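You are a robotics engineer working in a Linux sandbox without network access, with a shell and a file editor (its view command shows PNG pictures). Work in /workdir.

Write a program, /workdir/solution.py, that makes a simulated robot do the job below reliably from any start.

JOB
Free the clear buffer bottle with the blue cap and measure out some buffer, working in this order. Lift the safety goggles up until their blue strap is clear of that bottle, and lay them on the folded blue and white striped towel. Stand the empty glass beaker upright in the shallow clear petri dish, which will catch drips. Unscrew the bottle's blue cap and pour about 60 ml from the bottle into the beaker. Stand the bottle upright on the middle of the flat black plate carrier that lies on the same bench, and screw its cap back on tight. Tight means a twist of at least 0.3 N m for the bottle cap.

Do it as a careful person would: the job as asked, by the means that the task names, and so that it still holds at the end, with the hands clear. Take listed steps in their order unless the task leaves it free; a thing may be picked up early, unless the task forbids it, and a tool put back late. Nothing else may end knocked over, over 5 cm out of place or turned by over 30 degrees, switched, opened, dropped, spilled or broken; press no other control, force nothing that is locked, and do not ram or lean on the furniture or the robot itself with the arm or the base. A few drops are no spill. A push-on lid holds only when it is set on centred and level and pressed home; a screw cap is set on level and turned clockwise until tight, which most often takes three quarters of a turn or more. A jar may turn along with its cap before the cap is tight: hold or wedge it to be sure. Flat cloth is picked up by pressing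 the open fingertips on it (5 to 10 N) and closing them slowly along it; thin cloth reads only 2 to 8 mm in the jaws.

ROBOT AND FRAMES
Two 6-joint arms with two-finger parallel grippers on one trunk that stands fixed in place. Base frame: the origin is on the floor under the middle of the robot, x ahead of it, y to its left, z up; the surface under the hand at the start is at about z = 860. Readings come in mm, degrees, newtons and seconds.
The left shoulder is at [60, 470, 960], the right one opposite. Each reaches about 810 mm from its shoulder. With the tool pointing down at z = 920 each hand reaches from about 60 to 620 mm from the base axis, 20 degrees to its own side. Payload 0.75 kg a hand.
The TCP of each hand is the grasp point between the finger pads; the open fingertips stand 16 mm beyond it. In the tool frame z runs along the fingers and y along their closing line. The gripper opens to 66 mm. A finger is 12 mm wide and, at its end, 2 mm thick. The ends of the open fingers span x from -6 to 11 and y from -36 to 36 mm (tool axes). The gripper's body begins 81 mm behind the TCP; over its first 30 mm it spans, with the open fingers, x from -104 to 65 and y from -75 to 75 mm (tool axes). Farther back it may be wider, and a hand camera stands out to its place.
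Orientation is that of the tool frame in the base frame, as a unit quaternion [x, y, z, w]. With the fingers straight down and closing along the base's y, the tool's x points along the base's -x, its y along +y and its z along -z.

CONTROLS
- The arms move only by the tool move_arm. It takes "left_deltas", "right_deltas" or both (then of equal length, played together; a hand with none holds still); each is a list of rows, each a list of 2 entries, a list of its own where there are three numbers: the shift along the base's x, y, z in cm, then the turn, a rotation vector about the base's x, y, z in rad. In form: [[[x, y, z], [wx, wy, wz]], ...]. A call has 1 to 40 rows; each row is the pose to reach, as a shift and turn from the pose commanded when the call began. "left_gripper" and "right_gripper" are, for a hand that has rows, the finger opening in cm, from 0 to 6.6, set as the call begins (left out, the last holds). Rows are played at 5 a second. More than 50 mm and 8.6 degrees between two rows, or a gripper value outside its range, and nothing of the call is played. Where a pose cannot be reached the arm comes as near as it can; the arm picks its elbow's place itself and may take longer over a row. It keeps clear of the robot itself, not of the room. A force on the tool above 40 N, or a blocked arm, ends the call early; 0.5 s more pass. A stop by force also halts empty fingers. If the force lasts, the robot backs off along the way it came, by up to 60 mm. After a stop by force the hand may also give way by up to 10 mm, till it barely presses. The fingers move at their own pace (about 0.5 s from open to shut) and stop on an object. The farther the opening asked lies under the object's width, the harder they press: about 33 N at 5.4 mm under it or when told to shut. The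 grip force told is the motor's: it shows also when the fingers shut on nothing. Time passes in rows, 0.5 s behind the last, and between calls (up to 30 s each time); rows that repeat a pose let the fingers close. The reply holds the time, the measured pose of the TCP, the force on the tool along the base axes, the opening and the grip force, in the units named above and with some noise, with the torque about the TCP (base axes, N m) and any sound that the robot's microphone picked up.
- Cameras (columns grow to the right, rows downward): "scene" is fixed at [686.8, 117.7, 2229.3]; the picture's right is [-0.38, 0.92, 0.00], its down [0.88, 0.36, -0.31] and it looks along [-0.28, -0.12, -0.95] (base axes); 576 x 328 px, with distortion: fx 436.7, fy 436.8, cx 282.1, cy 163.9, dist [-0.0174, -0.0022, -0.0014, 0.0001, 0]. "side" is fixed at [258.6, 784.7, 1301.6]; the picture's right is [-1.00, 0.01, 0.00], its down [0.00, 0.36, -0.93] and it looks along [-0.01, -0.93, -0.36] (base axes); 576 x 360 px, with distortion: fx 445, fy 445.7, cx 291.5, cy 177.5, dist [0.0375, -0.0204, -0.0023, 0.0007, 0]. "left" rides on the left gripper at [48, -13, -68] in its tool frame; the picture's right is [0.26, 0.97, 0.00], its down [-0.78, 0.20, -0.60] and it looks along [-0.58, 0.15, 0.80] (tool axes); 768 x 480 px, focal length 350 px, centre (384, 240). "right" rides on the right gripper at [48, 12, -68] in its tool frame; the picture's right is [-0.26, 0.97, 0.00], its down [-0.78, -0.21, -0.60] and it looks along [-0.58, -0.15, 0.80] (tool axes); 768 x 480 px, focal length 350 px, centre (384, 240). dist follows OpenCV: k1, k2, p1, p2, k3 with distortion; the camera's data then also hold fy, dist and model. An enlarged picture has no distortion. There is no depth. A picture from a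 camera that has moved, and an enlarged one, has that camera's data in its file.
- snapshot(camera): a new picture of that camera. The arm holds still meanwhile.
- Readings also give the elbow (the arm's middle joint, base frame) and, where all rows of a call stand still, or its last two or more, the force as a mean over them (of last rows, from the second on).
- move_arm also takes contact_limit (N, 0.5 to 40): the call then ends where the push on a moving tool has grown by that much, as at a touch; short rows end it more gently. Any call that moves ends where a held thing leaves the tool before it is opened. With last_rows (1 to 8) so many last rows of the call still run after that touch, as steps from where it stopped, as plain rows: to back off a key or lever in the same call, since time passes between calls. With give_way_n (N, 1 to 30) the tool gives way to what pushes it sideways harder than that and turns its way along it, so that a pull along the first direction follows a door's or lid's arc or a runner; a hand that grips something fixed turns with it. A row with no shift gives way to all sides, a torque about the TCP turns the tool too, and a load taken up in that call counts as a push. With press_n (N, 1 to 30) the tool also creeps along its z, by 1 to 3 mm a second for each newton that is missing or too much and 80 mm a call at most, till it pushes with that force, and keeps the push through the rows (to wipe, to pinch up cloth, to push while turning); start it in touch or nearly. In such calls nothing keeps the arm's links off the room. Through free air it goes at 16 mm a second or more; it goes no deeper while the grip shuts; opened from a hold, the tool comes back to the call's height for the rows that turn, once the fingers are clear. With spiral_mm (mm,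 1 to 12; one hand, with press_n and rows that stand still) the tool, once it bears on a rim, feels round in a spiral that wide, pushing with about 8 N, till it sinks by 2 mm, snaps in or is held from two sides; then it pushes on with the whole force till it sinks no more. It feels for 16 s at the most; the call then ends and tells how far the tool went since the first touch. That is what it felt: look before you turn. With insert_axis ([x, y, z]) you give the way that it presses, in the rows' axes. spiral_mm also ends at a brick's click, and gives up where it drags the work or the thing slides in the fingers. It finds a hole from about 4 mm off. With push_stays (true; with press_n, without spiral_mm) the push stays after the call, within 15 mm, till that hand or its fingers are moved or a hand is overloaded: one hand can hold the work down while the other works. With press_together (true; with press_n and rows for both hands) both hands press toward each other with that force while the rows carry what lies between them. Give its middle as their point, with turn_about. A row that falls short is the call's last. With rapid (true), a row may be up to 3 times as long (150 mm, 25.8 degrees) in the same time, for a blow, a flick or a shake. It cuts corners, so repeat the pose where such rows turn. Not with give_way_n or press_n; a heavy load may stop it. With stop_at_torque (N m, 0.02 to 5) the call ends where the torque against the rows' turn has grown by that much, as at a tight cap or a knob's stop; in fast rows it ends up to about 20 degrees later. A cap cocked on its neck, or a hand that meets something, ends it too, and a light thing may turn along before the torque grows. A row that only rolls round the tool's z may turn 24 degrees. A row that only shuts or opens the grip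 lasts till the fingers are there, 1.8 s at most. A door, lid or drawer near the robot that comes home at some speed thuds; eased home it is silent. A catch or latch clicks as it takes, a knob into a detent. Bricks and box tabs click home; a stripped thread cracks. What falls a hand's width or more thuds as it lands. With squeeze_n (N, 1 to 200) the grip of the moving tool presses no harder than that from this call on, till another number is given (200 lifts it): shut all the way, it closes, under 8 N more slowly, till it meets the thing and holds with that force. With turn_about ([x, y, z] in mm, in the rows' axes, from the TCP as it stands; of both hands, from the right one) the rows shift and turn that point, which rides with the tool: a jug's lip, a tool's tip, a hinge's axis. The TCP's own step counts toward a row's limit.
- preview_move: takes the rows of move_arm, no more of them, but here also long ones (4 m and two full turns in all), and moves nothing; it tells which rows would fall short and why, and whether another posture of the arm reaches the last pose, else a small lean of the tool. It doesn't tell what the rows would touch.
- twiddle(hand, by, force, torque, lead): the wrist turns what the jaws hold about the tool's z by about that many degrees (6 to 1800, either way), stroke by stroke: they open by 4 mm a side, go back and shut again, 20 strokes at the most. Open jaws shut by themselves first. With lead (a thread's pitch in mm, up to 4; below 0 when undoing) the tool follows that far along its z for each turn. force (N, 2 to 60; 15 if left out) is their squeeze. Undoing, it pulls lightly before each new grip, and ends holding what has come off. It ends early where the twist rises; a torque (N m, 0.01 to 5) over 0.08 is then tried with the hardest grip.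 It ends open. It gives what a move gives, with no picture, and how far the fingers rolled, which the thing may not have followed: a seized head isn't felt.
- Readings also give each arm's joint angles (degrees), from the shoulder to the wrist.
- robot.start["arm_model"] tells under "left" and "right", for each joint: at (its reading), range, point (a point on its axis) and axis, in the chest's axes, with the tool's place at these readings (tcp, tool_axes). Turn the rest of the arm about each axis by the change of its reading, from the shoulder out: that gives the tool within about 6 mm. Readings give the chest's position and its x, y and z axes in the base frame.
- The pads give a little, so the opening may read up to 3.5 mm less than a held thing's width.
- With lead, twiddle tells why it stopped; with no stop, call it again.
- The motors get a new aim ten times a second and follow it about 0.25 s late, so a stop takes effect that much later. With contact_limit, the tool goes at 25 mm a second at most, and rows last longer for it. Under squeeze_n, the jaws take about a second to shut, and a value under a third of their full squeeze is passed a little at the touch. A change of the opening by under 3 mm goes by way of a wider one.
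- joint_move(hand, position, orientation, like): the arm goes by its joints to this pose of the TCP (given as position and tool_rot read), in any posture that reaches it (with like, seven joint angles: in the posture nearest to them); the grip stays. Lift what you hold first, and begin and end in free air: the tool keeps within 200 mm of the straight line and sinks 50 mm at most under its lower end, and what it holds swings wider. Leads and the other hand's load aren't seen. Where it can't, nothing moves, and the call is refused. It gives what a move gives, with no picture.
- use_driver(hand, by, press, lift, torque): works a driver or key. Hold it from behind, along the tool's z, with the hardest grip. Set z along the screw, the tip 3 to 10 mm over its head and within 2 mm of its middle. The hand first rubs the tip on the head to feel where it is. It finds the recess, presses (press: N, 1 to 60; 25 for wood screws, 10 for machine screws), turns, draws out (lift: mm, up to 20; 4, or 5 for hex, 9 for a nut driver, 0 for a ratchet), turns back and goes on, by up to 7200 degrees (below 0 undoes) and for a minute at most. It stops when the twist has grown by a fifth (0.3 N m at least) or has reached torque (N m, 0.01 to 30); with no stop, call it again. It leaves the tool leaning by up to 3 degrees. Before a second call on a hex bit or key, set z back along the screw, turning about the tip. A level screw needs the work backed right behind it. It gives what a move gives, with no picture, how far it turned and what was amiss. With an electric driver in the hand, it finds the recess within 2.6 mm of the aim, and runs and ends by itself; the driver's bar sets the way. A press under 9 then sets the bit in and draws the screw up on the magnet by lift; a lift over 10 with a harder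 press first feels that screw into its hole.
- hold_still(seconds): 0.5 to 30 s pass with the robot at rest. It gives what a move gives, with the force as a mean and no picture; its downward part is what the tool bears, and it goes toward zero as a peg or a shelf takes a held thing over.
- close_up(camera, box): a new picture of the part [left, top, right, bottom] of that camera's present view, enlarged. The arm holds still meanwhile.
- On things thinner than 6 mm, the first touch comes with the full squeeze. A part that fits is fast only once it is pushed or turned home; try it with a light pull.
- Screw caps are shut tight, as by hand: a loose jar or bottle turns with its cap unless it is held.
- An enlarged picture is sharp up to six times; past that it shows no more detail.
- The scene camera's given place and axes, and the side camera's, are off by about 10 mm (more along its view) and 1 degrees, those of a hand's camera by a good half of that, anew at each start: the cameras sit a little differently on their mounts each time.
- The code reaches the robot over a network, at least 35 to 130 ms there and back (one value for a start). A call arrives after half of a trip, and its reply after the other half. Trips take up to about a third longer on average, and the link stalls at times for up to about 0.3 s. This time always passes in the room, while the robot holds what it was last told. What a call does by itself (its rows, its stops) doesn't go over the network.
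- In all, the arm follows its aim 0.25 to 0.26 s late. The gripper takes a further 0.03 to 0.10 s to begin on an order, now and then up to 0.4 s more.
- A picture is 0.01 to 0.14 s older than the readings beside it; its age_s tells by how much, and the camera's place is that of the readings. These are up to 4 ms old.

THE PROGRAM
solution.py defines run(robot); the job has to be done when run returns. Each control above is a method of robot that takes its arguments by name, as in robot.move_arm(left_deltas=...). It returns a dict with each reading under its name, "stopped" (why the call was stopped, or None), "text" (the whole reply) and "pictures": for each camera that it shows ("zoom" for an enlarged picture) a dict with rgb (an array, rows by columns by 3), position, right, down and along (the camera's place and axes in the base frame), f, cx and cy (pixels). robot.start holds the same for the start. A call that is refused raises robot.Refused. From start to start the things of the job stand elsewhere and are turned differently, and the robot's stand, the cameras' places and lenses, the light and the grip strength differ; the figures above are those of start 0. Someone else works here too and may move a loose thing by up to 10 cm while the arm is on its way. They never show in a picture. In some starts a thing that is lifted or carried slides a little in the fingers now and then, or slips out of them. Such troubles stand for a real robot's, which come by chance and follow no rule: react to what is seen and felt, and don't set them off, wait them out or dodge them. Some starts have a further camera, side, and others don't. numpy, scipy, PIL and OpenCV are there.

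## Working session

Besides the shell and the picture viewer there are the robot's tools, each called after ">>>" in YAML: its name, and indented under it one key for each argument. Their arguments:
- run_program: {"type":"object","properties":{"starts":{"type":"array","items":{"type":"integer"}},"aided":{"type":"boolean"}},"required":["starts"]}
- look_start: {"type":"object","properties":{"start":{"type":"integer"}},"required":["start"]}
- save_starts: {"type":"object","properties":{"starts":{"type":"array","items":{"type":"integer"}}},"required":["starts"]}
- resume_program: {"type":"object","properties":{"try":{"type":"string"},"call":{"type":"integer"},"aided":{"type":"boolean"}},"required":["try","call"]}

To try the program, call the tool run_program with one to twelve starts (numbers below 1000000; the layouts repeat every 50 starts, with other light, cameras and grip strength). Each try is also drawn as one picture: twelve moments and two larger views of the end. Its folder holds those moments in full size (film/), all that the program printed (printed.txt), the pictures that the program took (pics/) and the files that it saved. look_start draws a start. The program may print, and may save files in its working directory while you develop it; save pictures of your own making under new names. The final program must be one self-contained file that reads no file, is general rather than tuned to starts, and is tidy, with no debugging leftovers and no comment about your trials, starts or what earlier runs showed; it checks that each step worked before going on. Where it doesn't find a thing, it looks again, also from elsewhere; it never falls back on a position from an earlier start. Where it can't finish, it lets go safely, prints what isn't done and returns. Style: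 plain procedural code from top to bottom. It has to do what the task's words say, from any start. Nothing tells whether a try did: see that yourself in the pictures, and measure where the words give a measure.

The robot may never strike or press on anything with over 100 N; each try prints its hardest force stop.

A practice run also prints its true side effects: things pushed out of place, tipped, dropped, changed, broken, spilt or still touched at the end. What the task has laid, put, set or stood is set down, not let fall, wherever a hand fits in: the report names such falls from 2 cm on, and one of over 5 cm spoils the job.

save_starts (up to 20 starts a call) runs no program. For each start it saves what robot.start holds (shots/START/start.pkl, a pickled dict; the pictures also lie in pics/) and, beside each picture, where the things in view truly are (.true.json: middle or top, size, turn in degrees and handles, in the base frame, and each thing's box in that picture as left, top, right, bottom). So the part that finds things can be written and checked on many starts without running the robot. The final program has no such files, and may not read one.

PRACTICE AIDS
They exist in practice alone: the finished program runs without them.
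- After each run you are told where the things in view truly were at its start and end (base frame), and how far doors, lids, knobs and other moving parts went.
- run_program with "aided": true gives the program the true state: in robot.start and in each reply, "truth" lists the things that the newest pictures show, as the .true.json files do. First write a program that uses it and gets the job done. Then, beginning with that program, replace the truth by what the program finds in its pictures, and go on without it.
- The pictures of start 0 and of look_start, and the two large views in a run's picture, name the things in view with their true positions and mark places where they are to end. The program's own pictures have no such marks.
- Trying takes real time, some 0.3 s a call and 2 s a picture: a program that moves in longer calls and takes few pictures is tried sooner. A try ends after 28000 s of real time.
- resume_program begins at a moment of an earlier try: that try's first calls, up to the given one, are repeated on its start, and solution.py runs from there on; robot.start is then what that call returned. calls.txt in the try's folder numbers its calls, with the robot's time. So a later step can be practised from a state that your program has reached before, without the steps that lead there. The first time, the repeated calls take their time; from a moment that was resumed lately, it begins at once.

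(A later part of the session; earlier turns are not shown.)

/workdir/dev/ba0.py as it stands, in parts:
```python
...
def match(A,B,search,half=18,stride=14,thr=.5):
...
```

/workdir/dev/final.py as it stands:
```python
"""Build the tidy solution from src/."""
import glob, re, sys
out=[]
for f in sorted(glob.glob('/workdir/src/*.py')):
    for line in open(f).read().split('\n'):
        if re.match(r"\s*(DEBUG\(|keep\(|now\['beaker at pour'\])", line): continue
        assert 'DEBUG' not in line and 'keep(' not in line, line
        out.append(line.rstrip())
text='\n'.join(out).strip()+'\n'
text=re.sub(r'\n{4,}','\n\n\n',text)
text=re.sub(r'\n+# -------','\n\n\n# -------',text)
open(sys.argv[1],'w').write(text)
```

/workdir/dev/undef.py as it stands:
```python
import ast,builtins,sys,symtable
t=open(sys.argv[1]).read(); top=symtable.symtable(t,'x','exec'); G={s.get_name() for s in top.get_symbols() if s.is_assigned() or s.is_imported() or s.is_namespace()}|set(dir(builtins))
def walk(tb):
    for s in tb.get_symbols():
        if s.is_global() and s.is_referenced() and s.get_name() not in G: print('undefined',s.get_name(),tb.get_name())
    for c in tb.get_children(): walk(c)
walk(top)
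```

>>> resume_program:
  try: "053_start224"
  call: 88
  aided: true

```text
start 224: the program ran to its end; ended at 233 s after 53 calls; force stops 0; side effects: none; picture: runs/054_start224/film.png
truly, at the start (base frame, mm): safety goggles middle [365.0, 50.0, 897.0], turned -90.0 degrees; blotting towel top [282.0, -234.0, 876.0], turned 159.0 degrees; lab beaker middle [269.0, 278.0, 907.0], turned 79.0 degrees; petri dish top [421.0, 289.0, 864.0], turned 24.0 degrees; buffer bottle middle [375.0, 50.0, 934.0], turned -90.0 degrees; bench carrier top [504.0, -145.0, 884.0], turned -173.0 degrees; bottle cap middle [375.0, 50.0, 1003.0], turned -90.0 degrees; petri dish middle [421.0, 289.0, 867.0], turned 24.0 degrees; blotting towel middle [282.0, -234.0, 868.0], turned 159.0 degrees; teaching block middle [550.0, -610.0, 877.0], turned -82.0 degrees; plate lid middle [570.0, 170.0, 872.0], turned -6.0 degrees; bench plate reader open key middle [671.0, -278.0, 1042.0], slid to -0.0 (shut 0.0, open 3.0); microplate middle [570.0, 170.0, 867.0], turned -6.0 degrees; incubator door middle [728.0, -527.0, 1034.0], turned to 0.0 degrees (shut 0.0, open 115.0)
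truly, at the end (base frame, mm): safety goggles middle [273.0, -225.0, 914.0], turned -72.0 degrees; blotting towel top [282.0, -234.0, 876.0], turned 159.0 degrees; lab beaker middle [423.0, 288.0, 911.0], turned 97.0 degrees; petri dish top [421.0, 289.0, 864.0], turned 24.0 degrees; buffer bottle middle [375.0, 50.0, 934.0], turned -90.0 degrees; bench carrier top [504.0, -145.0, 884.0], turned -173.0 degrees
truly, parts that move: bench plate reader open key slides from 0 (shut) to 3 (open) mm: -0 at the start, -0 to -0 on the way, -0 at the end; incubator door turns from 0 (shut) to 115 (open) degrees: 0 at the start, 0 to 0 on the way, 0 at the end; barcode scan key slides from 0 (shut) to 3 (open) mm: -0 at the start, -0 to -0 on the way, -0 at the end; dispenser wash key slides from 0 (shut) to 3 (open) mm: -0 at the start, -0 to -0 on the way, -0 at the end; bench plate reader read key slides from 0 (shut) to 3 (open) mm: -0 at the start, -0 to -0 on the way, -0 at the end; bench plate reader tray slides from 0 (shut) to 190 (open) mm: 0 at the start, 0 to 0 on the way, 0 at the end; dispenser fill key slides from 0 (shut) to 3 (open) mm: -0 at the start, -0 to -0 on the way, -0 at the end; incubator heat key slides from 0 (shut) to 3 (open) mm: -0 at the start, -0 to -0 on the way, -0 at the end
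```

```bash
cd /workdir && cut -c1-200 runs/054_start224/debug.txt
```

```text
[173] locate beaker 0.04 [336.25 487.63 860.  ] 0.0 ['scene'] true ([269.0, 278.0, 907.0], 79.0, 0)
[173] locate beaker 0.13 [222.82 546.97 860.  ] 0.0 ['scene'] true ([269.0, 278.0, 907.0], 79.0, 0)
[173] locate bottle 0.92 [375.88  50.99 860.  ] 0.0 ['scene'] true ([375.0, 50.0, 934.0], -90.0, 0)
[173] locate carrier 0.86 [ 504.94 -144.38  860.  ] 277.0 ['scene'] true ([504.0, -145.0, 884.0], -173.0, None)
[173] locate dish 0.91 [421.24 290.02 860.  ] 0.0 ['scene'] true None
[173] locate goggles 0.81 [ 273.3  -223.87  876.  ] 17.0 ['scene'] true ([273.0, -225.0, 914.0], -72.0, 1)
[173] locate towel 0.66 [ 279.93 -233.17  860.  ] -21.801406860351562 ['scene'] true None
[173] locate beaker 0.0 [ 144. -626.  860.] 0.0 ['scene', 'scene', 'scene', 'scene', 'scene', 'scene'] true ([269.0, 278.0, 907.0], 79.0, 0)
[194] locate beaker 0.66 [269.24 279.85 860.  ] 0.0 ['scene', 'scene', 'scene', 'scene', 'scene', 'scene', 'left', 'left', 'left'] true ([269.0, 278.0, 907.0], 79.0, 0)
[194] recovered [269.24 279.85 860.  ] ([269.0, 278.0, 907.0], 79.0, 0)
[194] cpu 10.4
[194] MARK mislead call 116
[203] locate beaker 0.72 [269.09 279.79 860.  ] 0.0 ['left', 'scene'] true ([269.0, 278.0, 907.0], 79.0, 0)
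[211] take beaker 3.6 [-0.3  0.3 -0.1  0.1 -0.2 -0.5] true-model [-0.1 -2.8  0.5] tilt true 0 model 0.0
[215] locate dish 0.88 [421.37 290.09 860.  ] 0.0 ['left', 'scene'] true ([421.0, 289.0, 867.0], 24.0, 0)
[222] over [ 0.5  2.   3.8 -0.1 -0.2  0.5] true-model [ 0.7 -1.8 -0.3] tilt true 1 model 0.2
[223] down [ 0.6  0.3 -0.2  0.  -0.1  0.1] true-model [ 0.9 -2.3  0.8] tilt true 0 model 0.1
[228] locate beaker 0.73 [423.16 289.19 864.  ] 0.0 ['left', 'scene'] true ([423.0, 288.0, 911.0], 97.0, 0)
[233] locate dish 0.64 [419.69 290.27 860.  ] 0.0 ['scene'] true None
[233] placed 3.632700110437009 [('lab beaker', [423.0, 288.0, 911.0], 97.0, 0, [864.0, 959.0])]
[233] cpu 2.1
[233] MARK move_beaker call 141
```

```bash
cd /workdir && diff -r old/src_c10b src | head -50; cat > /tmp/marg.py <<'E'
import re,glob,collections
S=collections.defaultdict(list)
for d in sorted(glob.glob('runs/04[5679]_*')+glob.glob('runs/05[1-3]_*')):
    L=open(d+'/debug.txt',errors='ignore').read().split('\n'); stage='prepare'; buf=[]
    for l in L:
        m=re.match(r'\[(\d+)\] locate (\w+) (\S+) \[(.*?)\] \S+ (\[.*?\])',l)
        if m: buf.append((m[2],int(float(m[4].split()[2])),'own' if 'left' in m[5] else 'scene',float(m[3])))
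        m=re.match(r'\[(\d+)\] MARK (\w+)',l)
        if m:
            for n,z,c,s in buf: S[m[2],n,z,c].append((s,d[5:].replace('_start','/')))
            buf=[]
for k,v in S.items():
    if len(v)>15 and k[0]!='prepare': print(k,len(v),' '.join('%.2f(%s)'%x for x in sorted(v)[:5]))
E
python3 /tmp/marg.py
```

```text
diff -r old/src_c10b/e_see.py src/e_see.py
158,161c158,161
<     def within(reach):
<         views = own + [close_up("scene", foot + SKINS[name][:, 2].max() / 2 * UP, size + reach)]
<         keep('look', (name, views, foot, foot[2]))
<         return locate(name, views, foot[:2] - reach, foot[:2] + reach, foot[2])
---
>     def near(point, reach):
>         views = own + [close_up("scene", point + SKINS[name][:, 2].max() / 2 * UP, size + reach)]
>         keep('look', (name, views, point, point[2]))
>         return locate(name, views, point[:2] - reach, point[:2] + reach, point[2])
163c163
<     pose, fit = within(12)
---
>     pose, fit = near(foot, 12)
166c166,168
<         elsewhere, other_fit = within(125)
---
>         elsewhere, other_fit = near(foot, 125)
>         if 0.7 < other_fit < 1:
>             elsewhere, other_fit = near(elsewhere[0], 12)
diff -r old/src_c10b/f_job.py src/f_job.py
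843,844c843,846
<     for name in set(things) - {name for name, _ in held.values()}:
<         glimpse(name)
---
>     unseen = [name for name in sorted(set(things) - {"cap"} - {name for name, _ in held.values()}) if not glimpse(name)]
>     lost = [name for name in unseen if name in GAPS and things[name][0][2] == BENCH]
>     if lost and not held:
>         search(lost)
('move_goggles', 'goggles', 860, 'scene') 77 0.29(049/81) 0.30(049/81) 0.40(052/217) 0.40(052/217) 0.44(052/217)
('move_goggles', 'goggles', 876, 'scene') 73 0.64(047/87) 0.66(051/203) 0.66(052/211) 0.67(047/136) 0.68(051/205)
('move_goggles', 'towel', 860, 'scene') 68 0.53(045/50) 0.57(049/138) 0.61(045/69) 0.62(047/82) 0.62(049/101)
('move_beaker', 'beaker', 860, 'own') 87 0.09(053/229) 0.10(047/79) 0.11(051/207) 0.11(053/233) 0.12(047/82)
('move_beaker', 'dish', 860, 'own') 70 0.54(052/217) 0.55(052/217) 0.63(045/54) 0.63(046/54) 0.64(047/83)
('move_beaker', 'beaker', 864, 'own') 67 0.60(052/206) 0.62(047/83) 0.62(051/200) 0.62(053/232) 0.64(049/104)
('move_beaker', 'dish', 860, 'scene') 70 0.60(049/127) 0.60(053/232) 0.64(046/54) 0.64(046/66) 0.64(049/113)
('make_room', 'bottle', 860, 'scene') 138 0.67(045/67) 0.67(052/218) 0.74(052/212) 0.75(051/207) 0.78(046/68)
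('make_room', 'carrier', 860, 'scene') 194 0.65(045/50) 0.69(053/224) 0.74(051/216) 0.75(053/209) 0.76(052/223)
('pour_buffer', 'beaker', 864, 'scene') 85 0.68(046/54) 0.70(046/52) 0.70(047/79) 0.70(051/203) 0.71(045/54)
('stand_bottle', 'carrier', 860, 'scene') 67 0.74(046/74) 0.76(051/200) 0.77(052/220) 0.78(046/73) 0.78(047/83)
('leave_bottle', 'bottle', 884, 'scene') 67 0.83(052/223) 0.85(049/138) 0.86(045/50) 0.86(052/217) 0.87(046/58)
('return_carrier', 'carrier', 860, 'scene') 132 0.13(045/64) 0.18(053/236) 0.66(052/223) 0.69(046/73) 0.69(049/131)
('return_carrier', 'bottle', 884, 'scene') 186 0.01(045/64) 0.01(045/64) 0.02(045/64) 0.02(045/64) 0.06(053/236)
('move_goggles', 'bottle', 860, 'scene') 32 0.82(052/218) 0.85(052/212) 0.87(051/207) 0.88(053/226) 0.89(053/230)
```

```bash
cd /workdir && python3 dev/final.py solution.py && python3 dev/undef.py solution.py && python3 -m py_compile solution.py && wc -l solution.py && grep -n -i -E "truth|debug|start [0-9]|open\(|pickle|imwrite|\.save" solution.py | head
```

```text
1902 solution.py
```

>>> run_program:
  starts: [237,239]
  aided: true

```text
start 237: the program ran to its end; ended at 723 s after 355 calls; force stops 0; side effects: none; picture: runs/055_start237/film.png
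truly, at the start (base frame, mm): safety goggles middle [365.0, -50.0, 897.0], turned -90.0 degrees; blotting towel top [299.0, -285.0, 876.0], turned 3.0 degrees; lab beaker middle [254.0, 224.0, 907.0], turned -77.0 degrees; petri dish top [411.0, 125.0, 864.0], turned 127.0 degrees; buffer bottle middle [375.0, -50.0, 934.0], turned -90.0 degrees; bench carrier top [562.0, -310.0, 884.0], turned -1.0 degrees; bottle cap middle [375.0, -50.0, 1003.0], turned -90.0 degrees; petri dish middle [411.0, 125.0, 867.0], turned 127.0 degrees; blotting towel middle [299.0, -285.0, 868.0], turned 3.0 degrees; plate lid middle [570.0, 70.0, 872.0], turned -6.0 degrees; microplate middle [570.0, 70.0, 867.0], turned -6.0 degrees; plate nest middle [570.0, 260.0, 872.0], turned -90.0 degrees
truly, at the end (base frame, mm): safety goggles middle [298.0, -278.0, 914.0], turned -94.0 degrees; blotting towel top [299.0, -285.0, 876.0], turned 3.0 degrees; lab beaker middle [411.0, 126.0, 911.0], turned -70.0 degrees; petri dish top [411.0, 125.0, 864.0], turned 127.0 degrees; buffer bottle middle [559.0, -298.0, 958.0], turned -100.0 degrees; bench carrier top [559.0, -295.0, 884.0], turned -2.0 degrees
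truly, parts that move: dispenser wash key slides from 0 (shut) to 3 (open) mm: -0 at the start, -0 to -0 on the way, -0 at the end; dispenser fill key slides from 0 (shut) to 3 (open) mm: -0 at the start, -0 to -0 on the way, -0 at the end; barcode scan key slides from 0 (shut) to 3 (open) mm: -0 at the start, -0 to -0 on the way, -0 at the end; bench plate reader open key slides from 0 (shut) to 3 (open) mm: -0 at the start, -0 to -0 on the way, -0 at the end; bench plate reader tray slides from 0 (shut) to 190 (open) mm: 0 at the start, 0 to 0 on the way, 0 at the end; bench plate reader read key slides from 0 (shut) to 3 (open) mm: -0 at the start, -0 to -0 on the way, -0 at the end; incubator door turns from 0 (shut) to 115 (open) degrees: 0 at the start, 0 to 0 on the way, 0 at the end
The beaker holds about 58 ml.

start 239: the program ran to its end; ended at 711 s after 366 calls; force stops 0; side effects: none; picture: runs/055_start239/film.png
truly, at the start (base frame, mm): safety goggles middle [365.0, 0.0, 897.0], turned -90.0 degrees; blotting towel top [275.0, -263.0, 876.0], turned -16.0 degrees; lab beaker middle [239.0, 316.0, 907.0], turned 149.0 degrees; petri dish top [405.0, 272.0, 864.0], turned 179.0 degrees; buffer bottle middle [375.0, 0.0, 934.0], turned -90.0 degrees; bench carrier top [529.0, -138.0, 884.0], turned -180.0 degrees; bottle cap middle [375.0, 0.0, 1003.0], turned -90.0 degrees; petri dish middle [405.0, 272.0, 867.0], turned 179.0 degrees; blotting towel middle [275.0, -263.0, 868.0], turned -16.0 degrees; bench plate reader open key middle [671.0, -328.0, 1042.0], slid to -0.0 (shut 0.0, open 3.0); plate lid middle [570.0, 120.0, 872.0], turned -6.0 degrees; teaching block middle [550.0, -660.0, 877.0], turned -82.0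 degrees; microplate middle [570.0, 120.0, 867.0], turned -6.0 degrees; bench plate reader read key middle [671.0, -334.0, 945.0], slid to -0.0 (shut 0.0, open 3.0)
truly, at the end (base frame, mm): safety goggles middle [275.0, -257.0, 914.0], turned -69.0 degrees; blotting towel top [275.0, -263.0, 876.0], turned -16.0 degrees; lab beaker middle [409.0, 271.0, 911.0], turned 165.0 degrees; petri dish top [405.0, 271.0, 864.0], turned 179.0 degrees; buffer bottle middle [519.0, -125.0, 958.0], turned -104.0 degrees; bench carrier top [518.0, -124.0, 884.0], turned -178.0 degrees
truly, parts that move: bench plate reader open key slides from 0 (shut) to 3 (open) mm: -0 at the start, -0 to -0 on the way, -0 at the end; bench plate reader read key slides from 0 (shut) to 3 (open) mm: -0 at the start, -0 to -0 on the way, -0 at the end; dispenser wash key slides from 0 (shut) to 3 (open) mm: -0 at the start, -0 to -0 on the way, -0 at the end; barcode scan key slides from 0 (shut) to 3 (open) mm: -0 at the start, -0 to -0 on the way, -0 at the end; dispenser fill key slides from 0 (shut) to 3 (open) mm: -0 at the start, -0 to -0 on the way, -0 at the end; bench plate reader tray slides from 0 (shut) to 190 (open) mm: 0 at the start, 0 to 0 on the way, 0 at the end; incubator door turns from 0 (shut) to 115 (open) degrees: 0 at the start, 0 to 0 on the way, 0 at the end
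The beaker holds about 59 ml.
```

>>> run_program:
  starts: [40,41,42,43,44,45,46,47,48,49]
  aided: false

```text
start 40: the program ran to its end; ended at 736 s after 406 calls; force stops 0; side effects: none; picture: runs/056_start40/film.png
truly, at the start (base frame, mm): safety goggles middle [365.0, 50.0, 897.0], turned -90.0 degrees; blotting towel top [292.0, -192.0, 876.0], turned -88.0 degrees; lab beaker middle [315.0, 327.0, 907.0], turned -158.0 degrees; petri dish top [406.0, 210.0, 864.0], turned -75.0 degrees; buffer bottle middle [375.0, 50.0, 934.0], turned -90.0 degrees; bench carrier top [538.0, -157.0, 884.0], turned -46.0 degrees; bottle cap middle [375.0, 50.0, 1003.0], turned -90.0 degrees; petri dish middle [406.0, 210.0, 867.0], turned -75.0 degrees; teaching block middle [550.0, -610.0, 877.0], turned -82.0 degrees; blotting towel middle [292.0, -192.0, 868.0], turned -88.0 degrees; plate lid middle [570.0, 170.0, 872.0], turned -6.0 degrees; microplate middle [570.0, 170.0, 867.0], turned -6.0 degrees; bench plate reader open key middle [671.0, -278.0, 1042.0], slid to -0.0 (shut 0.0, open 3.0); plate nest middle [570.0, 360.0, 872.0], turned -90.0 degrees; incubator door middle [728.0, -527.0, 1034.0], turned to 0.0 degrees (shut 0.0, open 115.0)
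truly, at the end (base frame, mm): safety goggles middle [294.0, -191.0, 914.0], turned -86.0 degrees; blotting towel top [292.0, -192.0, 876.0], turned -88.0 degrees; lab beaker middle [410.0, 211.0, 911.0], turned -163.0 degrees; petri dish top [406.0, 210.0, 864.0], turned -75.0 degrees; buffer bottle middle [532.0, -142.0, 958.0], turned -114.0 degrees; bench carrier top [530.0, -145.0, 884.0], turned -46.0 degrees
truly, parts that move: bench plate reader open key slides from 0 (shut) to 3 (open) mm: -0 at the start, -0 to -0 on the way, -0 at the end; incubator door turns from 0 (shut) to 115 (open) degrees: 0 at the start, 0 to 0 on the way, 0 at the end; barcode scan key slides from 0 (shut) to 3 (open) mm: -0 at the start, -0 to -0 on the way, -0 at the end; dispenser wash key slides from 0 (shut) to 3 (open) mm: -0 at the start, -0 to -0 on the way, -0 at the end; bench plate reader read key slides from 0 (shut) to 3 (open) mm: -0 at the start, -0 to -0 on the way, -0 at the end; bench plate reader tray slides from 0 (shut) to 190 (open) mm: 0 at the start, 0 to 0 on the way, 0 at the end; dispenser fill key slides from 0 (shut) to 3 (open) mm: -0 at the start, -0 to -0 on the way, -0 at the end; incubator heat key slides from 0 (shut) to 3 (open) mm: -0 at the start, -0 to -0 on the way, -0 at the end
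The beaker holds about 62 ml.

start 41: the program ran to its end; ended at 726 s after 386 calls; force stops 0; side effects: none; picture: runs/056_start41/film.png
truly, at the start (base frame, mm): safety goggles middle [365.0, 0.0, 897.0], turned -90.0 degrees; blotting towel top [304.0, -199.0, 876.0], turned -14.0 degrees; lab beaker middle [260.0, 214.0, 907.0], turned 124.0 degrees; petri dish top [414.0, 212.0, 864.0], turned -95.0 degrees; buffer bottle middle [375.0, 0.0, 934.0], turned -90.0 degrees; bench carrier top [578.0, -195.0, 884.0], turned 132.0 degrees; bottle cap middle [375.0, 0.0, 1003.0], turned -90.0 degrees; blotting towel middle [304.0, -199.0, 868.0], turned -14.0 degrees; petri dish middle [414.0, 212.0, 867.0], turned -95.0 degrees; plate lid middle [570.0, 120.0, 872.0], turned -6.0 degrees; microplate middle [570.0, 120.0, 867.0], turned -6.0 degrees; plate carrier middle [574.0, -198.0, 875.0], turned 132.0 degrees
truly, at the end (base frame, mm): safety goggles middle [304.0, -191.0, 914.0], turned -93.0 degrees; blotting towel top [304.0, -199.0, 876.0], turned -14.0 degrees; lab beaker middle [414.0, 211.0, 911.0], turned 140.0 degrees; petri dish top [414.0, 212.0, 864.0], turned -95.0 degrees; buffer bottle middle [576.0, -184.0, 958.0], turned -101.0 degrees; bench carrier top [574.0, -181.0, 884.0], turned 133.0 degrees
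truly, parts that move: barcode scan key slides from 0 (shut) to 3 (open) mm: -0 at the start, -0 to -0 on the way, -0 at the end; dispenser fill key slides from 0 (shut) to 3 (open) mm: -0 at the start, -0 to -0 on the way, -0 at the end; dispenser wash key slides from 0 (shut) to 3 (open) mm: -0 at the start, -0 to -0 on the way, -0 at the end; bench plate reader open key slides from 0 (shut) to 3 (open) mm: -0 at the start, -0 to -0 on the way, -0 at the end; bench plate reader read key slides from 0 (shut) to 3 (open) mm: -0 at the start, -0 to -0 on the way, -0 at the end; bench plate reader tray slides from 0 (shut) to 190 (open) mm: 0 at the start, 0 to 0 on the way, 0 at the end; incubator door turns from 0 (shut) to 115 (open) degrees: 0 at the start, 0 to 0 on the way, 0 at the end
The beaker holds about 58 ml.

start 42: the program ran to its end; ended at 721 s after 384 calls; force stops 0; side effects: none; picture: runs/056_start42/film.png
truly, at the start (base frame, mm): safety goggles middle [365.0, 100.0, 897.0], turned -90.0 degrees; blotting towel top [268.0, -158.0, 876.0], turned 78.0 degrees; lab beaker middle [243.0, 365.0, 907.0], turned 26.0 degrees; petri dish top [359.0, 270.0, 864.0], turned 78.0 degrees; buffer bottle middle [375.0, 100.0, 934.0], turned -90.0 degrees; bench carrier top [562.0, -157.0, 884.0], turned -23.0 degrees; bottle cap middle [375.0, 100.0, 1003.0], turned -90.0 degrees; petri dish middle [359.0, 270.0, 867.0], turned 78.0 degrees; teaching block middle [550.0, -560.0, 877.0], turned -82.0 degrees; plate lid middle [570.0, 220.0, 872.0], turned -6.0 degrees; plate nest middle [570.0, 410.0, 872.0], turned -90.0 degrees; microplate middle [570.0, 220.0, 867.0], turned -6.0 degrees; blotting towel middle [268.0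, -158.0, 868.0], turned 78.0 degrees; incubator door middle [728.0, -477.0, 1034.0], turned to 0.0 degrees (shut 0.0, open 115.0)
truly, at the end (base frame, mm): safety goggles middle [268.0, -152.0, 914.0], turned -94.0 degrees; blotting towel top [268.0, -158.0, 876.0], turned 78.0 degrees; lab beaker middle [360.0, 269.0, 911.0], turned 23.0 degrees; petri dish top [359.0, 270.0, 864.0], turned 78.0 degrees; buffer bottle middle [558.0, -144.0, 958.0], turned -123.0 degrees; bench carrier top [553.0, -147.0, 884.0], turned -23.0 degrees
truly, parts that move: incubator door turns from 0 (shut) to 115 (open) degrees: 0 at the start, 0 to 0 on the way, 0 at the end; barcode scan key slides from 0 (shut) to 3 (open) mm: -0 at the start, -0 to -0 on the way, -0 at the end; bench plate reader open key slides from 0 (shut) to 3 (open) mm: -0 at the start, -0 to -0 on the way, -0 at the end; bench plate reader read key slides from 0 (shut) to 3 (open) mm: -0 at the start, -0 to -0 on the way, -0 at the end; bench plate reader tray slides from 0 (shut) to 190 (open) mm: 0 at the start, 0 to 0 on the way, 0 at the end; dispenser wash key slides from 0 (shut) to 3 (open) mm: -0 at the start, -0 to -0 on the way, -0 at the end; dispenser fill key slides from 0 (shut) to 3 (open) mm: -0 at the start, -0 to -0 on the way, -0 at the end; incubator heat key slides from 0 (shut) to 3 (open) mm: -0 at the start, -0 to -0 on the way, -0 at the end
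The beaker holds about 59 ml.

start 43: the program ran to its end; ended at 781 s after 438 calls; force stops 0; side effects: none; picture: runs/056_start43/film.png
truly, at the start (base frame, mm): safety goggles middle [365.0, 50.0, 897.0], turned -90.0 degrees; blotting towel top [313.0, -281.0, 876.0], turned -120.0 degrees; lab beaker middle [303.0, 250.0, 907.0], turned -171.0 degrees; petri dish top [428.0, 211.0, 864.0], turned 106.0 degrees; buffer bottle middle [375.0, 50.0, 934.0], turned -90.0 degrees; bench carrier top [535.0, -188.0, 884.0], turned -69.0 degrees; bottle cap middle [375.0, 50.0, 1003.0], turned -90.0 degrees; petri dish middle [428.0, 211.0, 867.0], turned 106.0 degrees; blotting towel middle [313.0, -281.0, 868.0], turned -120.0 degrees; teaching block middle [550.0, -610.0, 877.0], turned -82.0 degrees; plate lid middle [570.0, 170.0, 872.0], turned -6.0 degrees; microplate middle [570.0, 170.0, 867.0], turned -6.0 degrees; bench plate reader open key middle [671.0, -278.0, 1042.0], slid to -0.0 (shut 0.0, open 3.0); plate nest middle [570.0, 360.0, 872.0], turned -90.0 degrees; incubator door middle [728.0, -527.0, 1034.0], turned to 0.0 degrees (shut 0.0, open 115.0)
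truly, at the end (base frame, mm): safety goggles middle [312.0, -272.0, 914.0], turned -71.0 degrees; blotting towel top [313.0, -281.0, 876.0], turned -120.0 degrees; lab beaker middle [429.0, 212.0, 911.0], turned -151.0 degrees; petri dish top [428.0, 211.0, 864.0], turned 105.0 degrees; buffer bottle middle [533.0, -171.0, 958.0], turned -107.0 degrees; bench carrier top [531.0, -174.0, 884.0], turned -69.0 degrees
truly, parts that move: bench plate reader open key slides from 0 (shut) to 3 (open) mm: -0 at the start, -0 to -0 on the way, -0 at the end; incubator door turns from 0 (shut) to 115 (open) degrees: 0 at the start, 0 to 0 on the way, 0 at the end; barcode scan key slides from 0 (shut) to 3 (open) mm: -0 at the start, -0 to -0 on the way, -0 at the end; dispenser wash key slides from 0 (shut) to 3 (open) mm: -0 at the start, -0 to -0 on the way, -0 at the end; bench plate reader read key slides from 0 (shut) to 3 (open) mm: -0 at the start, -0 to -0 on the way, -0 at the end; bench plate reader tray slides from 0 (shut) to 190 (open) mm: 0 at the start, 0 to 0 on the way, 0 at the end; dispenser fill key slides from 0 (shut) to 3 (open) mm: -0 at the start, -0 to -0 on the way, -0 at the end
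move_beaker: the beaker does not sink into the dish
pour_buffer: the bottle has slid in the fingers
The beaker holds about 60 ml.

start 44: the program ran to its end; ended at 733 s after 396 calls; force stops 0; side effects: none; picture: runs/056_start44/film.png
truly, at the start (base frame, mm): safety goggles middle [415.0, 100.0, 897.0], turned -90.0 degrees; blotting towel top [332.0, -152.0, 876.0], turned -158.0 degrees; lab beaker middle [403.0, 242.0, 907.0], turned 157.0 degrees; petri dish top [467.0, 371.0, 864.0], turned -44.0 degrees; buffer bottle middle [425.0, 100.0, 934.0], turned -90.0 degrees; bench carrier top [579.0, -152.0, 884.0], turned 136.0 degrees; bottle cap middle [425.0, 100.0, 1003.0], turned -90.0 degrees; petri dish middle [467.0, 371.0, 867.0], turned -44.0 degrees; teaching block middle [600.0, -560.0, 877.0], turned -82.0 degrees; blotting towel middle [332.0, -152.0, 868.0], turned -158.0 degrees; plate lid middle [620.0, 220.0, 872.0], turned -6.0 degrees; microplate middle [620.0, 220.0, 867.0], turned -6.0 degrees
truly, at the end (base frame, mm): safety goggles middle [339.0, -143.0, 914.0], turned -99.0 degrees; blotting towel top [332.0, -152.0, 876.0], turned -158.0 degrees; lab beaker middle [471.0, 372.0, 911.0], turned -178.0 degrees; petri dish top [467.0, 371.0, 864.0], turned -44.0 degrees; buffer bottle middle [574.0, -131.0, 958.0], turned -109.0 degrees; bench carrier top [572.0, -133.0, 884.0], turned 137.0 degrees
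truly, parts that move: barcode scan key slides from 0 (shut) to 3 (open) mm: -0 at the start, -0 to -0 on the way, -0 at the end; bench plate reader open key slides from 0 (shut) to 3 (open) mm: -0 at the start, -0 to -0 on the way, -0 at the end; bench plate reader read key slides from 0 (shut) to 3 (open) mm: -0 at the start, -0 to -0 on the way, -0 at the end; incubator door turns from 0 (shut) to 115 (open) degrees: 0 at the start, 0 to 0 on the way, 0 at the end; bench plate reader tray slides from 0 (shut) to 190 (open) mm: 0 at the start, 0 to 0 on the way, 0 at the end; dispenser wash key slides from 0 (shut) to 3 (open) mm: -0 at the start, -0 to -0 on the way, -0 at the end; dispenser fill key slides from 0 (shut) to 3 (open) mm: -0 at the start, -0 to -0 on the way, -0 at the end
The beaker holds about 63 ml.

start 45: the program ran to its end; ended at 761 s after 407 calls; force stops 0; side effects: none; picture: runs/056_start45/film.png
truly, at the start (base frame, mm): safety goggles middle [465.0, -50.0, 897.0], turned -90.0 degrees; blotting towel top [410.0, -335.0, 876.0], turned -127.0 degrees; lab beaker middle [416.0, 110.0, 907.0], turned -67.0 degrees; petri dish top [491.0, 248.0, 864.0], turned -49.0 degrees; buffer bottle middle [475.0, -50.0, 934.0], turned -90.0 degrees; bench carrier top [654.0, -342.0, 884.0], turned -40.0 degrees; bottle cap middle [475.0, -50.0, 1003.0], turned -90.0 degrees; blotting towel middle [410.0, -335.0, 868.0], turned -127.0 degrees; petri dish middle [491.0, 248.0, 867.0], turned -49.0 degrees
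truly, at the end (base frame, mm): safety goggles middle [405.0, -336.0, 914.0], turned -91.0 degrees; blotting towel top [410.0, -335.0, 876.0], turned -127.0 degrees; lab beaker middle [491.0, 243.0, 911.0], turned -48.0 degrees; petri dish top [492.0, 247.0, 864.0], turned -49.0 degrees; buffer bottle middle [654.0, -330.0, 958.0], turned -96.0 degrees; bench carrier top [648.0, -334.0, 884.0], turned -40.0 degrees
truly, parts that move: bench plate reader open key slides from 0 (shut) to 3 (open) mm: -0 at the start, -0 to -0 on the way, -0 at the end; bench plate reader read key slides from 0 (shut) to 3 (open) mm: -0 at the start, -0 to -0 on the way, -0 at the end; bench plate reader tray slides from 0 (shut) to 190 (open) mm: 0 at the start, 0 to 0 on the way, 0 at the end; incubator door turns from 0 (shut) to 115 (open) degrees: 0 at the start, 0 to 0 on the way, 0 at the end; barcode scan key slides from 0 (shut) to 3 (open) mm: -0 at the start, -0 to -0 on the way, -0 at the end
The beaker holds about 58 ml.

start 46: the program ran to its end; ended at 744 s after 386 calls; force stops 0; side effects: none; picture: runs/056_start46/film.png
truly, at the start (base frame, mm): safety goggles middle [365.0, 100.0, 897.0], turned -90.0 degrees; blotting towel top [292.0, -157.0, 876.0], turned -79.0 degrees; lab beaker middle [337.0, 415.0, 907.0], turned -7.0 degrees; petri dish top [382.0, 295.0, 864.0], turned -82.0 degrees; buffer bottle middle [375.0, 100.0, 934.0], turned -90.0 degrees; bench carrier top [544.0, -149.0, 884.0], turned 85.0 degrees; bottle cap middle [375.0, 100.0, 1003.0], turned -90.0 degrees; petri dish middle [382.0, 295.0, 867.0], turned -82.0 degrees; teaching block middle [550.0, -560.0, 877.0], turned -82.0 degrees; plate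 lid middle [570.0, 220.0, 872.0], turned -6.0 degrees; microplate middle [570.0, 220.0, 867.0], turned -6.0 degrees; plate nest middle [570.0, 410.0, 872.0], turned -90.0 degrees; blotting towel middle [292.0, -157.0, 868.0], turned -79.0 degrees; incubator door middle [728.0, -477.0, 1034.0], turned to 0.0 degrees (shut 0.0, open 115.0)
truly, at the end (base frame, mm): safety goggles middle [292.0, -148.0, 914.0], turned -92.0 degrees; blotting towel top [292.0, -157.0, 876.0], turned -79.0 degrees; lab beaker middle [382.0, 295.0, 911.0], turned -23.0 degrees; petri dish top [382.0, 295.0, 864.0], turned -82.0 degrees; buffer bottle middle [535.0, -134.0, 958.0], turned -92.0 degrees; bench carrier top [536.0, -137.0, 884.0], turned 86.0 degrees
truly, parts that move: incubator door turns from 0 (shut) to 115 (open) degrees: 0 at the start, 0 to 0 on the way, 0 at the end; barcode scan key slides from 0 (shut) to 3 (open) mm: -0 at the start, -0 to -0 on the way, -0 at the end; bench plate reader open key slides from 0 (shut) to 3 (open) mm: -0 at the start, -0 to -0 on the way, -0 at the end; bench plate reader read key slides from 0 (shut) to 3 (open) mm: -0 at the start, -0 to -0 on the way, -0 at the end; bench plate reader tray slides from 0 (shut) to 190 (open) mm: 0 at the start, 0 to 0 on the way, 0 at the end; incubator power switch turns from -22 (shut) to 22 (open) degrees: 22 at the start, 22 to 22 on the way, 22 at the end; dispenser wash key slides from 0 (shut) to 3 (open) mm: -0 at the start, -0 to -0 on the way, -0 at the end
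The beaker holds about 58 ml.

start 47: the program ran to its end; ended at 680 s after 370 calls; force stops 0; side effects: none; picture: runs/056_start47/film.png
truly, at the start (base frame, mm): safety goggles middle [365.0, 100.0, 897.0], turned -90.0 degrees; blotting towel top [283.0, -155.0, 876.0], turned 34.0 degrees; lab beaker middle [425.0, 269.0, 907.0], turned -90.0 degrees; petri dish top [357.0, 398.0, 864.0], turned 122.0 degrees; buffer bottle middle [375.0, 100.0, 934.0], turned -90.0 degrees; bench carrier top [527.0, -101.0, 884.0], turned -15.0 degrees; bottle cap middle [375.0, 100.0, 1003.0], turned -90.0 degrees; petri dish middle [357.0, 398.0, 867.0], turned 122.0 degrees; teaching block middle [550.0, -560.0, 877.0], turned -82.0 degrees; plate lid middle [570.0, 220.0, 872.0], turned -6.0 degrees; microplate middle [570.0, 220.0, 867.0], turned -6.0 degrees; plate nest middle [570.0, 410.0, 872.0], turned -90.0 degrees; blotting towel middle [283.0, -155.0, 868.0], turned 34.0 degrees; incubator door middle [728.0, -477.0, 1034.0], turned to 0.0 degrees (shut 0.0, open 115.0)
truly, at the end (base frame, mm): safety goggles middle [282.0, -153.0, 914.0], turned -82.0 degrees; blotting towel top [283.0, -155.0, 876.0], turned 34.0 degrees; lab beaker middle [359.0, 399.0, 911.0], turned -71.0 degrees; petri dish top [357.0, 398.0, 864.0], turned 122.0 degrees; buffer bottle middle [527.0, -99.0, 958.0], turned -105.0 degrees; bench carrier top [527.0, -101.0, 884.0], turned -15.0 degrees
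truly, parts that move: incubator door turns from 0 (shut) to 115 (open) degrees: 0 at the start, 0 to 0 on the way, 0 at the end; barcode scan key slides from 0 (shut) to 3 (open) mm: -0 at the start, -0 to -0 on the way, -0 at the end; bench plate reader open key slides from 0 (shut) to 3 (open) mm: -0 at the start, -0 to -0 on the way, -0 at the end; bench plate reader read key slides from 0 (shut) to 3 (open) mm: -0 at the start, -0 to -0 on the way, -0 at the end; bench plate reader tray slides from 0 (shut) to 190 (open) mm: 0 at the start, 0 to 0 on the way, 0 at the end; dispenser wash key slides from 0 (shut) to 3 (open) mm: -0 at the start, -0 to -0 on the way, -0 at the end; dispenser fill key slides from 0 (shut) to 3 (open) mm: -0 at the start, -0 to -0 on the way, -0 at the end; incubator power switch turns from -22 (shut) to 22 (open) degrees: 22 at the start, 22 to 22 on the way, 22 at the end
The beaker holds about 62 ml.

start 48: the program ran to its end; ended at 730 s after 394 calls; force stops 0; side effects: none; picture: runs/056_start48/film.png
truly, at the start (base frame, mm): safety goggles middle [365.0, 50.0, 897.0], turned -90.0 degrees; blotting towel top [325.0, -150.0, 876.0], turned -90.0 degrees; lab beaker middle [401.0, 214.0, 907.0], turned -67.0 degrees; petri dish top [421.0, 355.0, 864.0], turned -149.0 degrees; buffer bottle middle [375.0, 50.0, 934.0], turned -90.0 degrees; bench carrier top [595.0, -154.0, 884.0], turned -25.0 degrees; bottle cap middle [375.0, 50.0, 1003.0], turned -90.0 degrees; petri dish middle [421.0, 355.0, 867.0], turned -149.0 degrees; plate lid middle [570.0, 170.0, 872.0], turned -6.0 degrees; microplate middle [570.0, 170.0, 867.0], turned -6.0 degrees; teaching block middle [550.0, -610.0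, 877.0], turned -82.0 degrees; plate nest middle [570.0, 360.0, 872.0], turned -90.0 degrees; bench plate reader open key middle [671.0, -278.0, 1042.0], slid to -0.0 (shut 0.0, open 3.0); blotting towel middle [325.0, -150.0, 868.0], turned -90.0 degrees; incubator door middle [728.0, -527.0, 1034.0], turned to 0.0 degrees (shut 0.0, open 115.0)
truly, at the end (base frame, mm): safety goggles middle [326.0, -147.0, 914.0], turned -94.0 degrees; blotting towel top [325.0, -150.0, 876.0], turned -90.0 degrees; lab beaker middle [422.0, 356.0, 911.0], turned -43.0 degrees; petri dish top [421.0, 355.0, 864.0], turned -149.0 degrees; buffer bottle middle [587.0, -137.0, 958.0], turned -104.0 degrees; bench carrier top [584.0, -136.0, 884.0], turned -24.0 degrees
truly, parts that move: bench plate reader open key slides from 0 (shut) to 3 (open) mm: -0 at the start, -0 to -0 on the way, -0 at the end; incubator door turns from 0 (shut) to 115 (open) degrees: 0 at the start, 0 to 0 on the way, 0 at the end; barcode scan key slides from 0 (shut) to 3 (open) mm: -0 at the start, -0 to -0 on the way, -0 at the end; dispenser wash key slides from 0 (shut) to 3 (open) mm: -0 at the start, -0 to -0 on the way, -0 at the end; bench plate reader read key slides from 0 (shut) to 3 (open) mm: -0 at the start, -0 to -0 on the way, -0 at the end; bench plate reader tray slides from 0 (shut) to 190 (open) mm: 0 at the start, 0 to 0 on the way, 0 at the end; dispenser fill key slides from 0 (shut) to 3 (open) mm: -0 at the start, -0 to -0 on the way, -0 at the end
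The beaker holds about 62 ml.

start 49: the program ran to its end; ended at 692 s after 363 calls; force stops 0; side effects: none; picture: runs/056_start49/film.png
truly, at the start (base frame, mm): safety goggles middle [365.0, 100.0, 897.0], turned -90.0 degrees; blotting towel top [264.0, -171.0, 876.0], turned 179.0 degrees; lab beaker middle [254.0, 372.0, 907.0], turned -169.0 degrees; petri dish top [417.0, 344.0, 864.0], turned -8.0 degrees; buffer bottle middle [375.0, 100.0, 934.0], turned -90.0 degrees; bench carrier top [499.0, -152.0, 884.0], turned -81.0 degrees; bottle cap middle [375.0, 100.0, 1003.0], turned -90.0 degrees; petri dish middle [417.0, 344.0, 867.0], turned -8.0 degrees; teaching block middle [550.0, -560.0, 877.0], turned -82.0 degrees; blotting towel middle [264.0, -171.0, 868.0], turned 179.0 degrees; plate lid middle [570.0, 220.0, 872.0], turned -6.0 degrees; microplate middle [570.0, 220.0, 867.0], turned -6.0 degrees; incubator door middle [728.0, -477.0, 1034.0], turned to 0.0 degrees (shut 0.0, open 115.0)
truly, at the end (base frame, mm): safety goggles middle [263.0, -164.0, 914.0], turned -89.0 degrees; blotting towel top [264.0, -171.0, 876.0], turned 179.0 degrees; lab beaker middle [420.0, 345.0, 911.0], turned -154.0 degrees; petri dish top [417.0, 344.0, 864.0], turned -8.0 degrees; buffer bottle middle [497.0, -126.0, 958.0], turned -109.0 degrees; bench carrier top [489.0, -129.0, 884.0], turned -81.0 degrees
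truly, parts that move: incubator door turns from 0 (shut) to 115 (open) degrees: 0 at the start, 0 to 0 on the way, 0 at the end; barcode scan key slides from 0 (shut) to 3 (open) mm: -0 at the start, -0 to -0 on the way, -0 at the end; bench plate reader open key slides from 0 (shut) to 3 (open) mm: -0 at the start, -0 to -0 on the way, -0 at the end; bench plate reader read key slides from 0 (shut) to 3 (open) mm: -0 at the start, -0 to -0 on the way, -0 at the end; bench plate reader tray slides from 0 (shut) to 190 (open) mm: 0 at the start, 0 to 0 on the way, 0 at the end; incubator heat key slides from 0 (shut) to 3 (open) mm: -0 at the start, -0 to -0 on the way, -0 at the end; incubator power switch turns from -22 (shut) to 22 (open) degrees: 22 at the start, 22 to 22 on the way, 22 at the end; dispenser fill key slides from 0 (shut) to 3 (open) mm: -0 at the start, -0 to -0 on the way, -0 at the end
The beaker holds about 64 ml.
```

```bash
cd /workdir; python3 dev/final.py /tmp/check.py && cmp /tmp/check.py solution.py && echo "solution.py is the tidy build"; for s in 40 41 42 43 44 45 46 47 48 49; do echo "== $s: $(ls runs/056_start$s/pics | grep -c png) pics"; cat runs/056_start$s/printed.txt; done; ls runs/056_start43 runs/056_start43/film; tail -25 runs/056_start43/calls.txt | cut -c1-220
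```

```text
solution.py is the tidy build
== 40: 89 pics
The beaker holds about 62 ml.
== 41: 88 pics
The beaker holds about 58 ml.
== 42: 87 pics
The beaker holds about 59 ml.
== 43: 102 pics
move_beaker: the beaker does not sink into the dish
pour_buffer: the bottle has slid in the fingers
The beaker holds about 60 ml.
== 44: 89 pics
The beaker holds about 63 ml.
== 45: 90 pics
The beaker holds about 58 ml.
== 46: 86 pics
The beaker holds about 58 ml.
== 47: 84 pics
The beaker holds about 62 ml.
== 48: 88 pics
The beaker holds about 62 ml.
== 49: 83 pics
The beaker holds about 64 ml.
runs/056_start43:
calls.txt
film
film.png
pics
printed.txt
solution.py

runs/056_start43/film:
00_0s.png
01_26s.png
02_68s.png
03_109s.png
04_142s.png
05_180s.png
06_251s.png
07_318s.png
08_394s.png
09_495s.png
10_694s.png
11_781s.png
414 743.0 s move_arm
415 750.7 s move_arm
416 750.8 s close_up
417 753.5 s move_arm
418 754.6 s move_arm
419 756.0 s move_arm
420 757.8 s move_arm
421 758.7 s move_arm
422 759.7 s move_arm
423 760.6 s move_arm
424 762.0 s move_arm
425 763.4 s move_arm
426 765.0 s move_arm
427 766.3 s move_arm
428 767.7 s move_arm
429 769.0 s move_arm
430 770.0 s move_arm
431 772.0 s move_arm
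432 772.0 s close_up
433 773.0 s move_arm
434 776.4 s move_arm
435 780.0 s move_arm
436 780.1 s close_up
437 780.7 s close_up
438 780.7 s close_up
```

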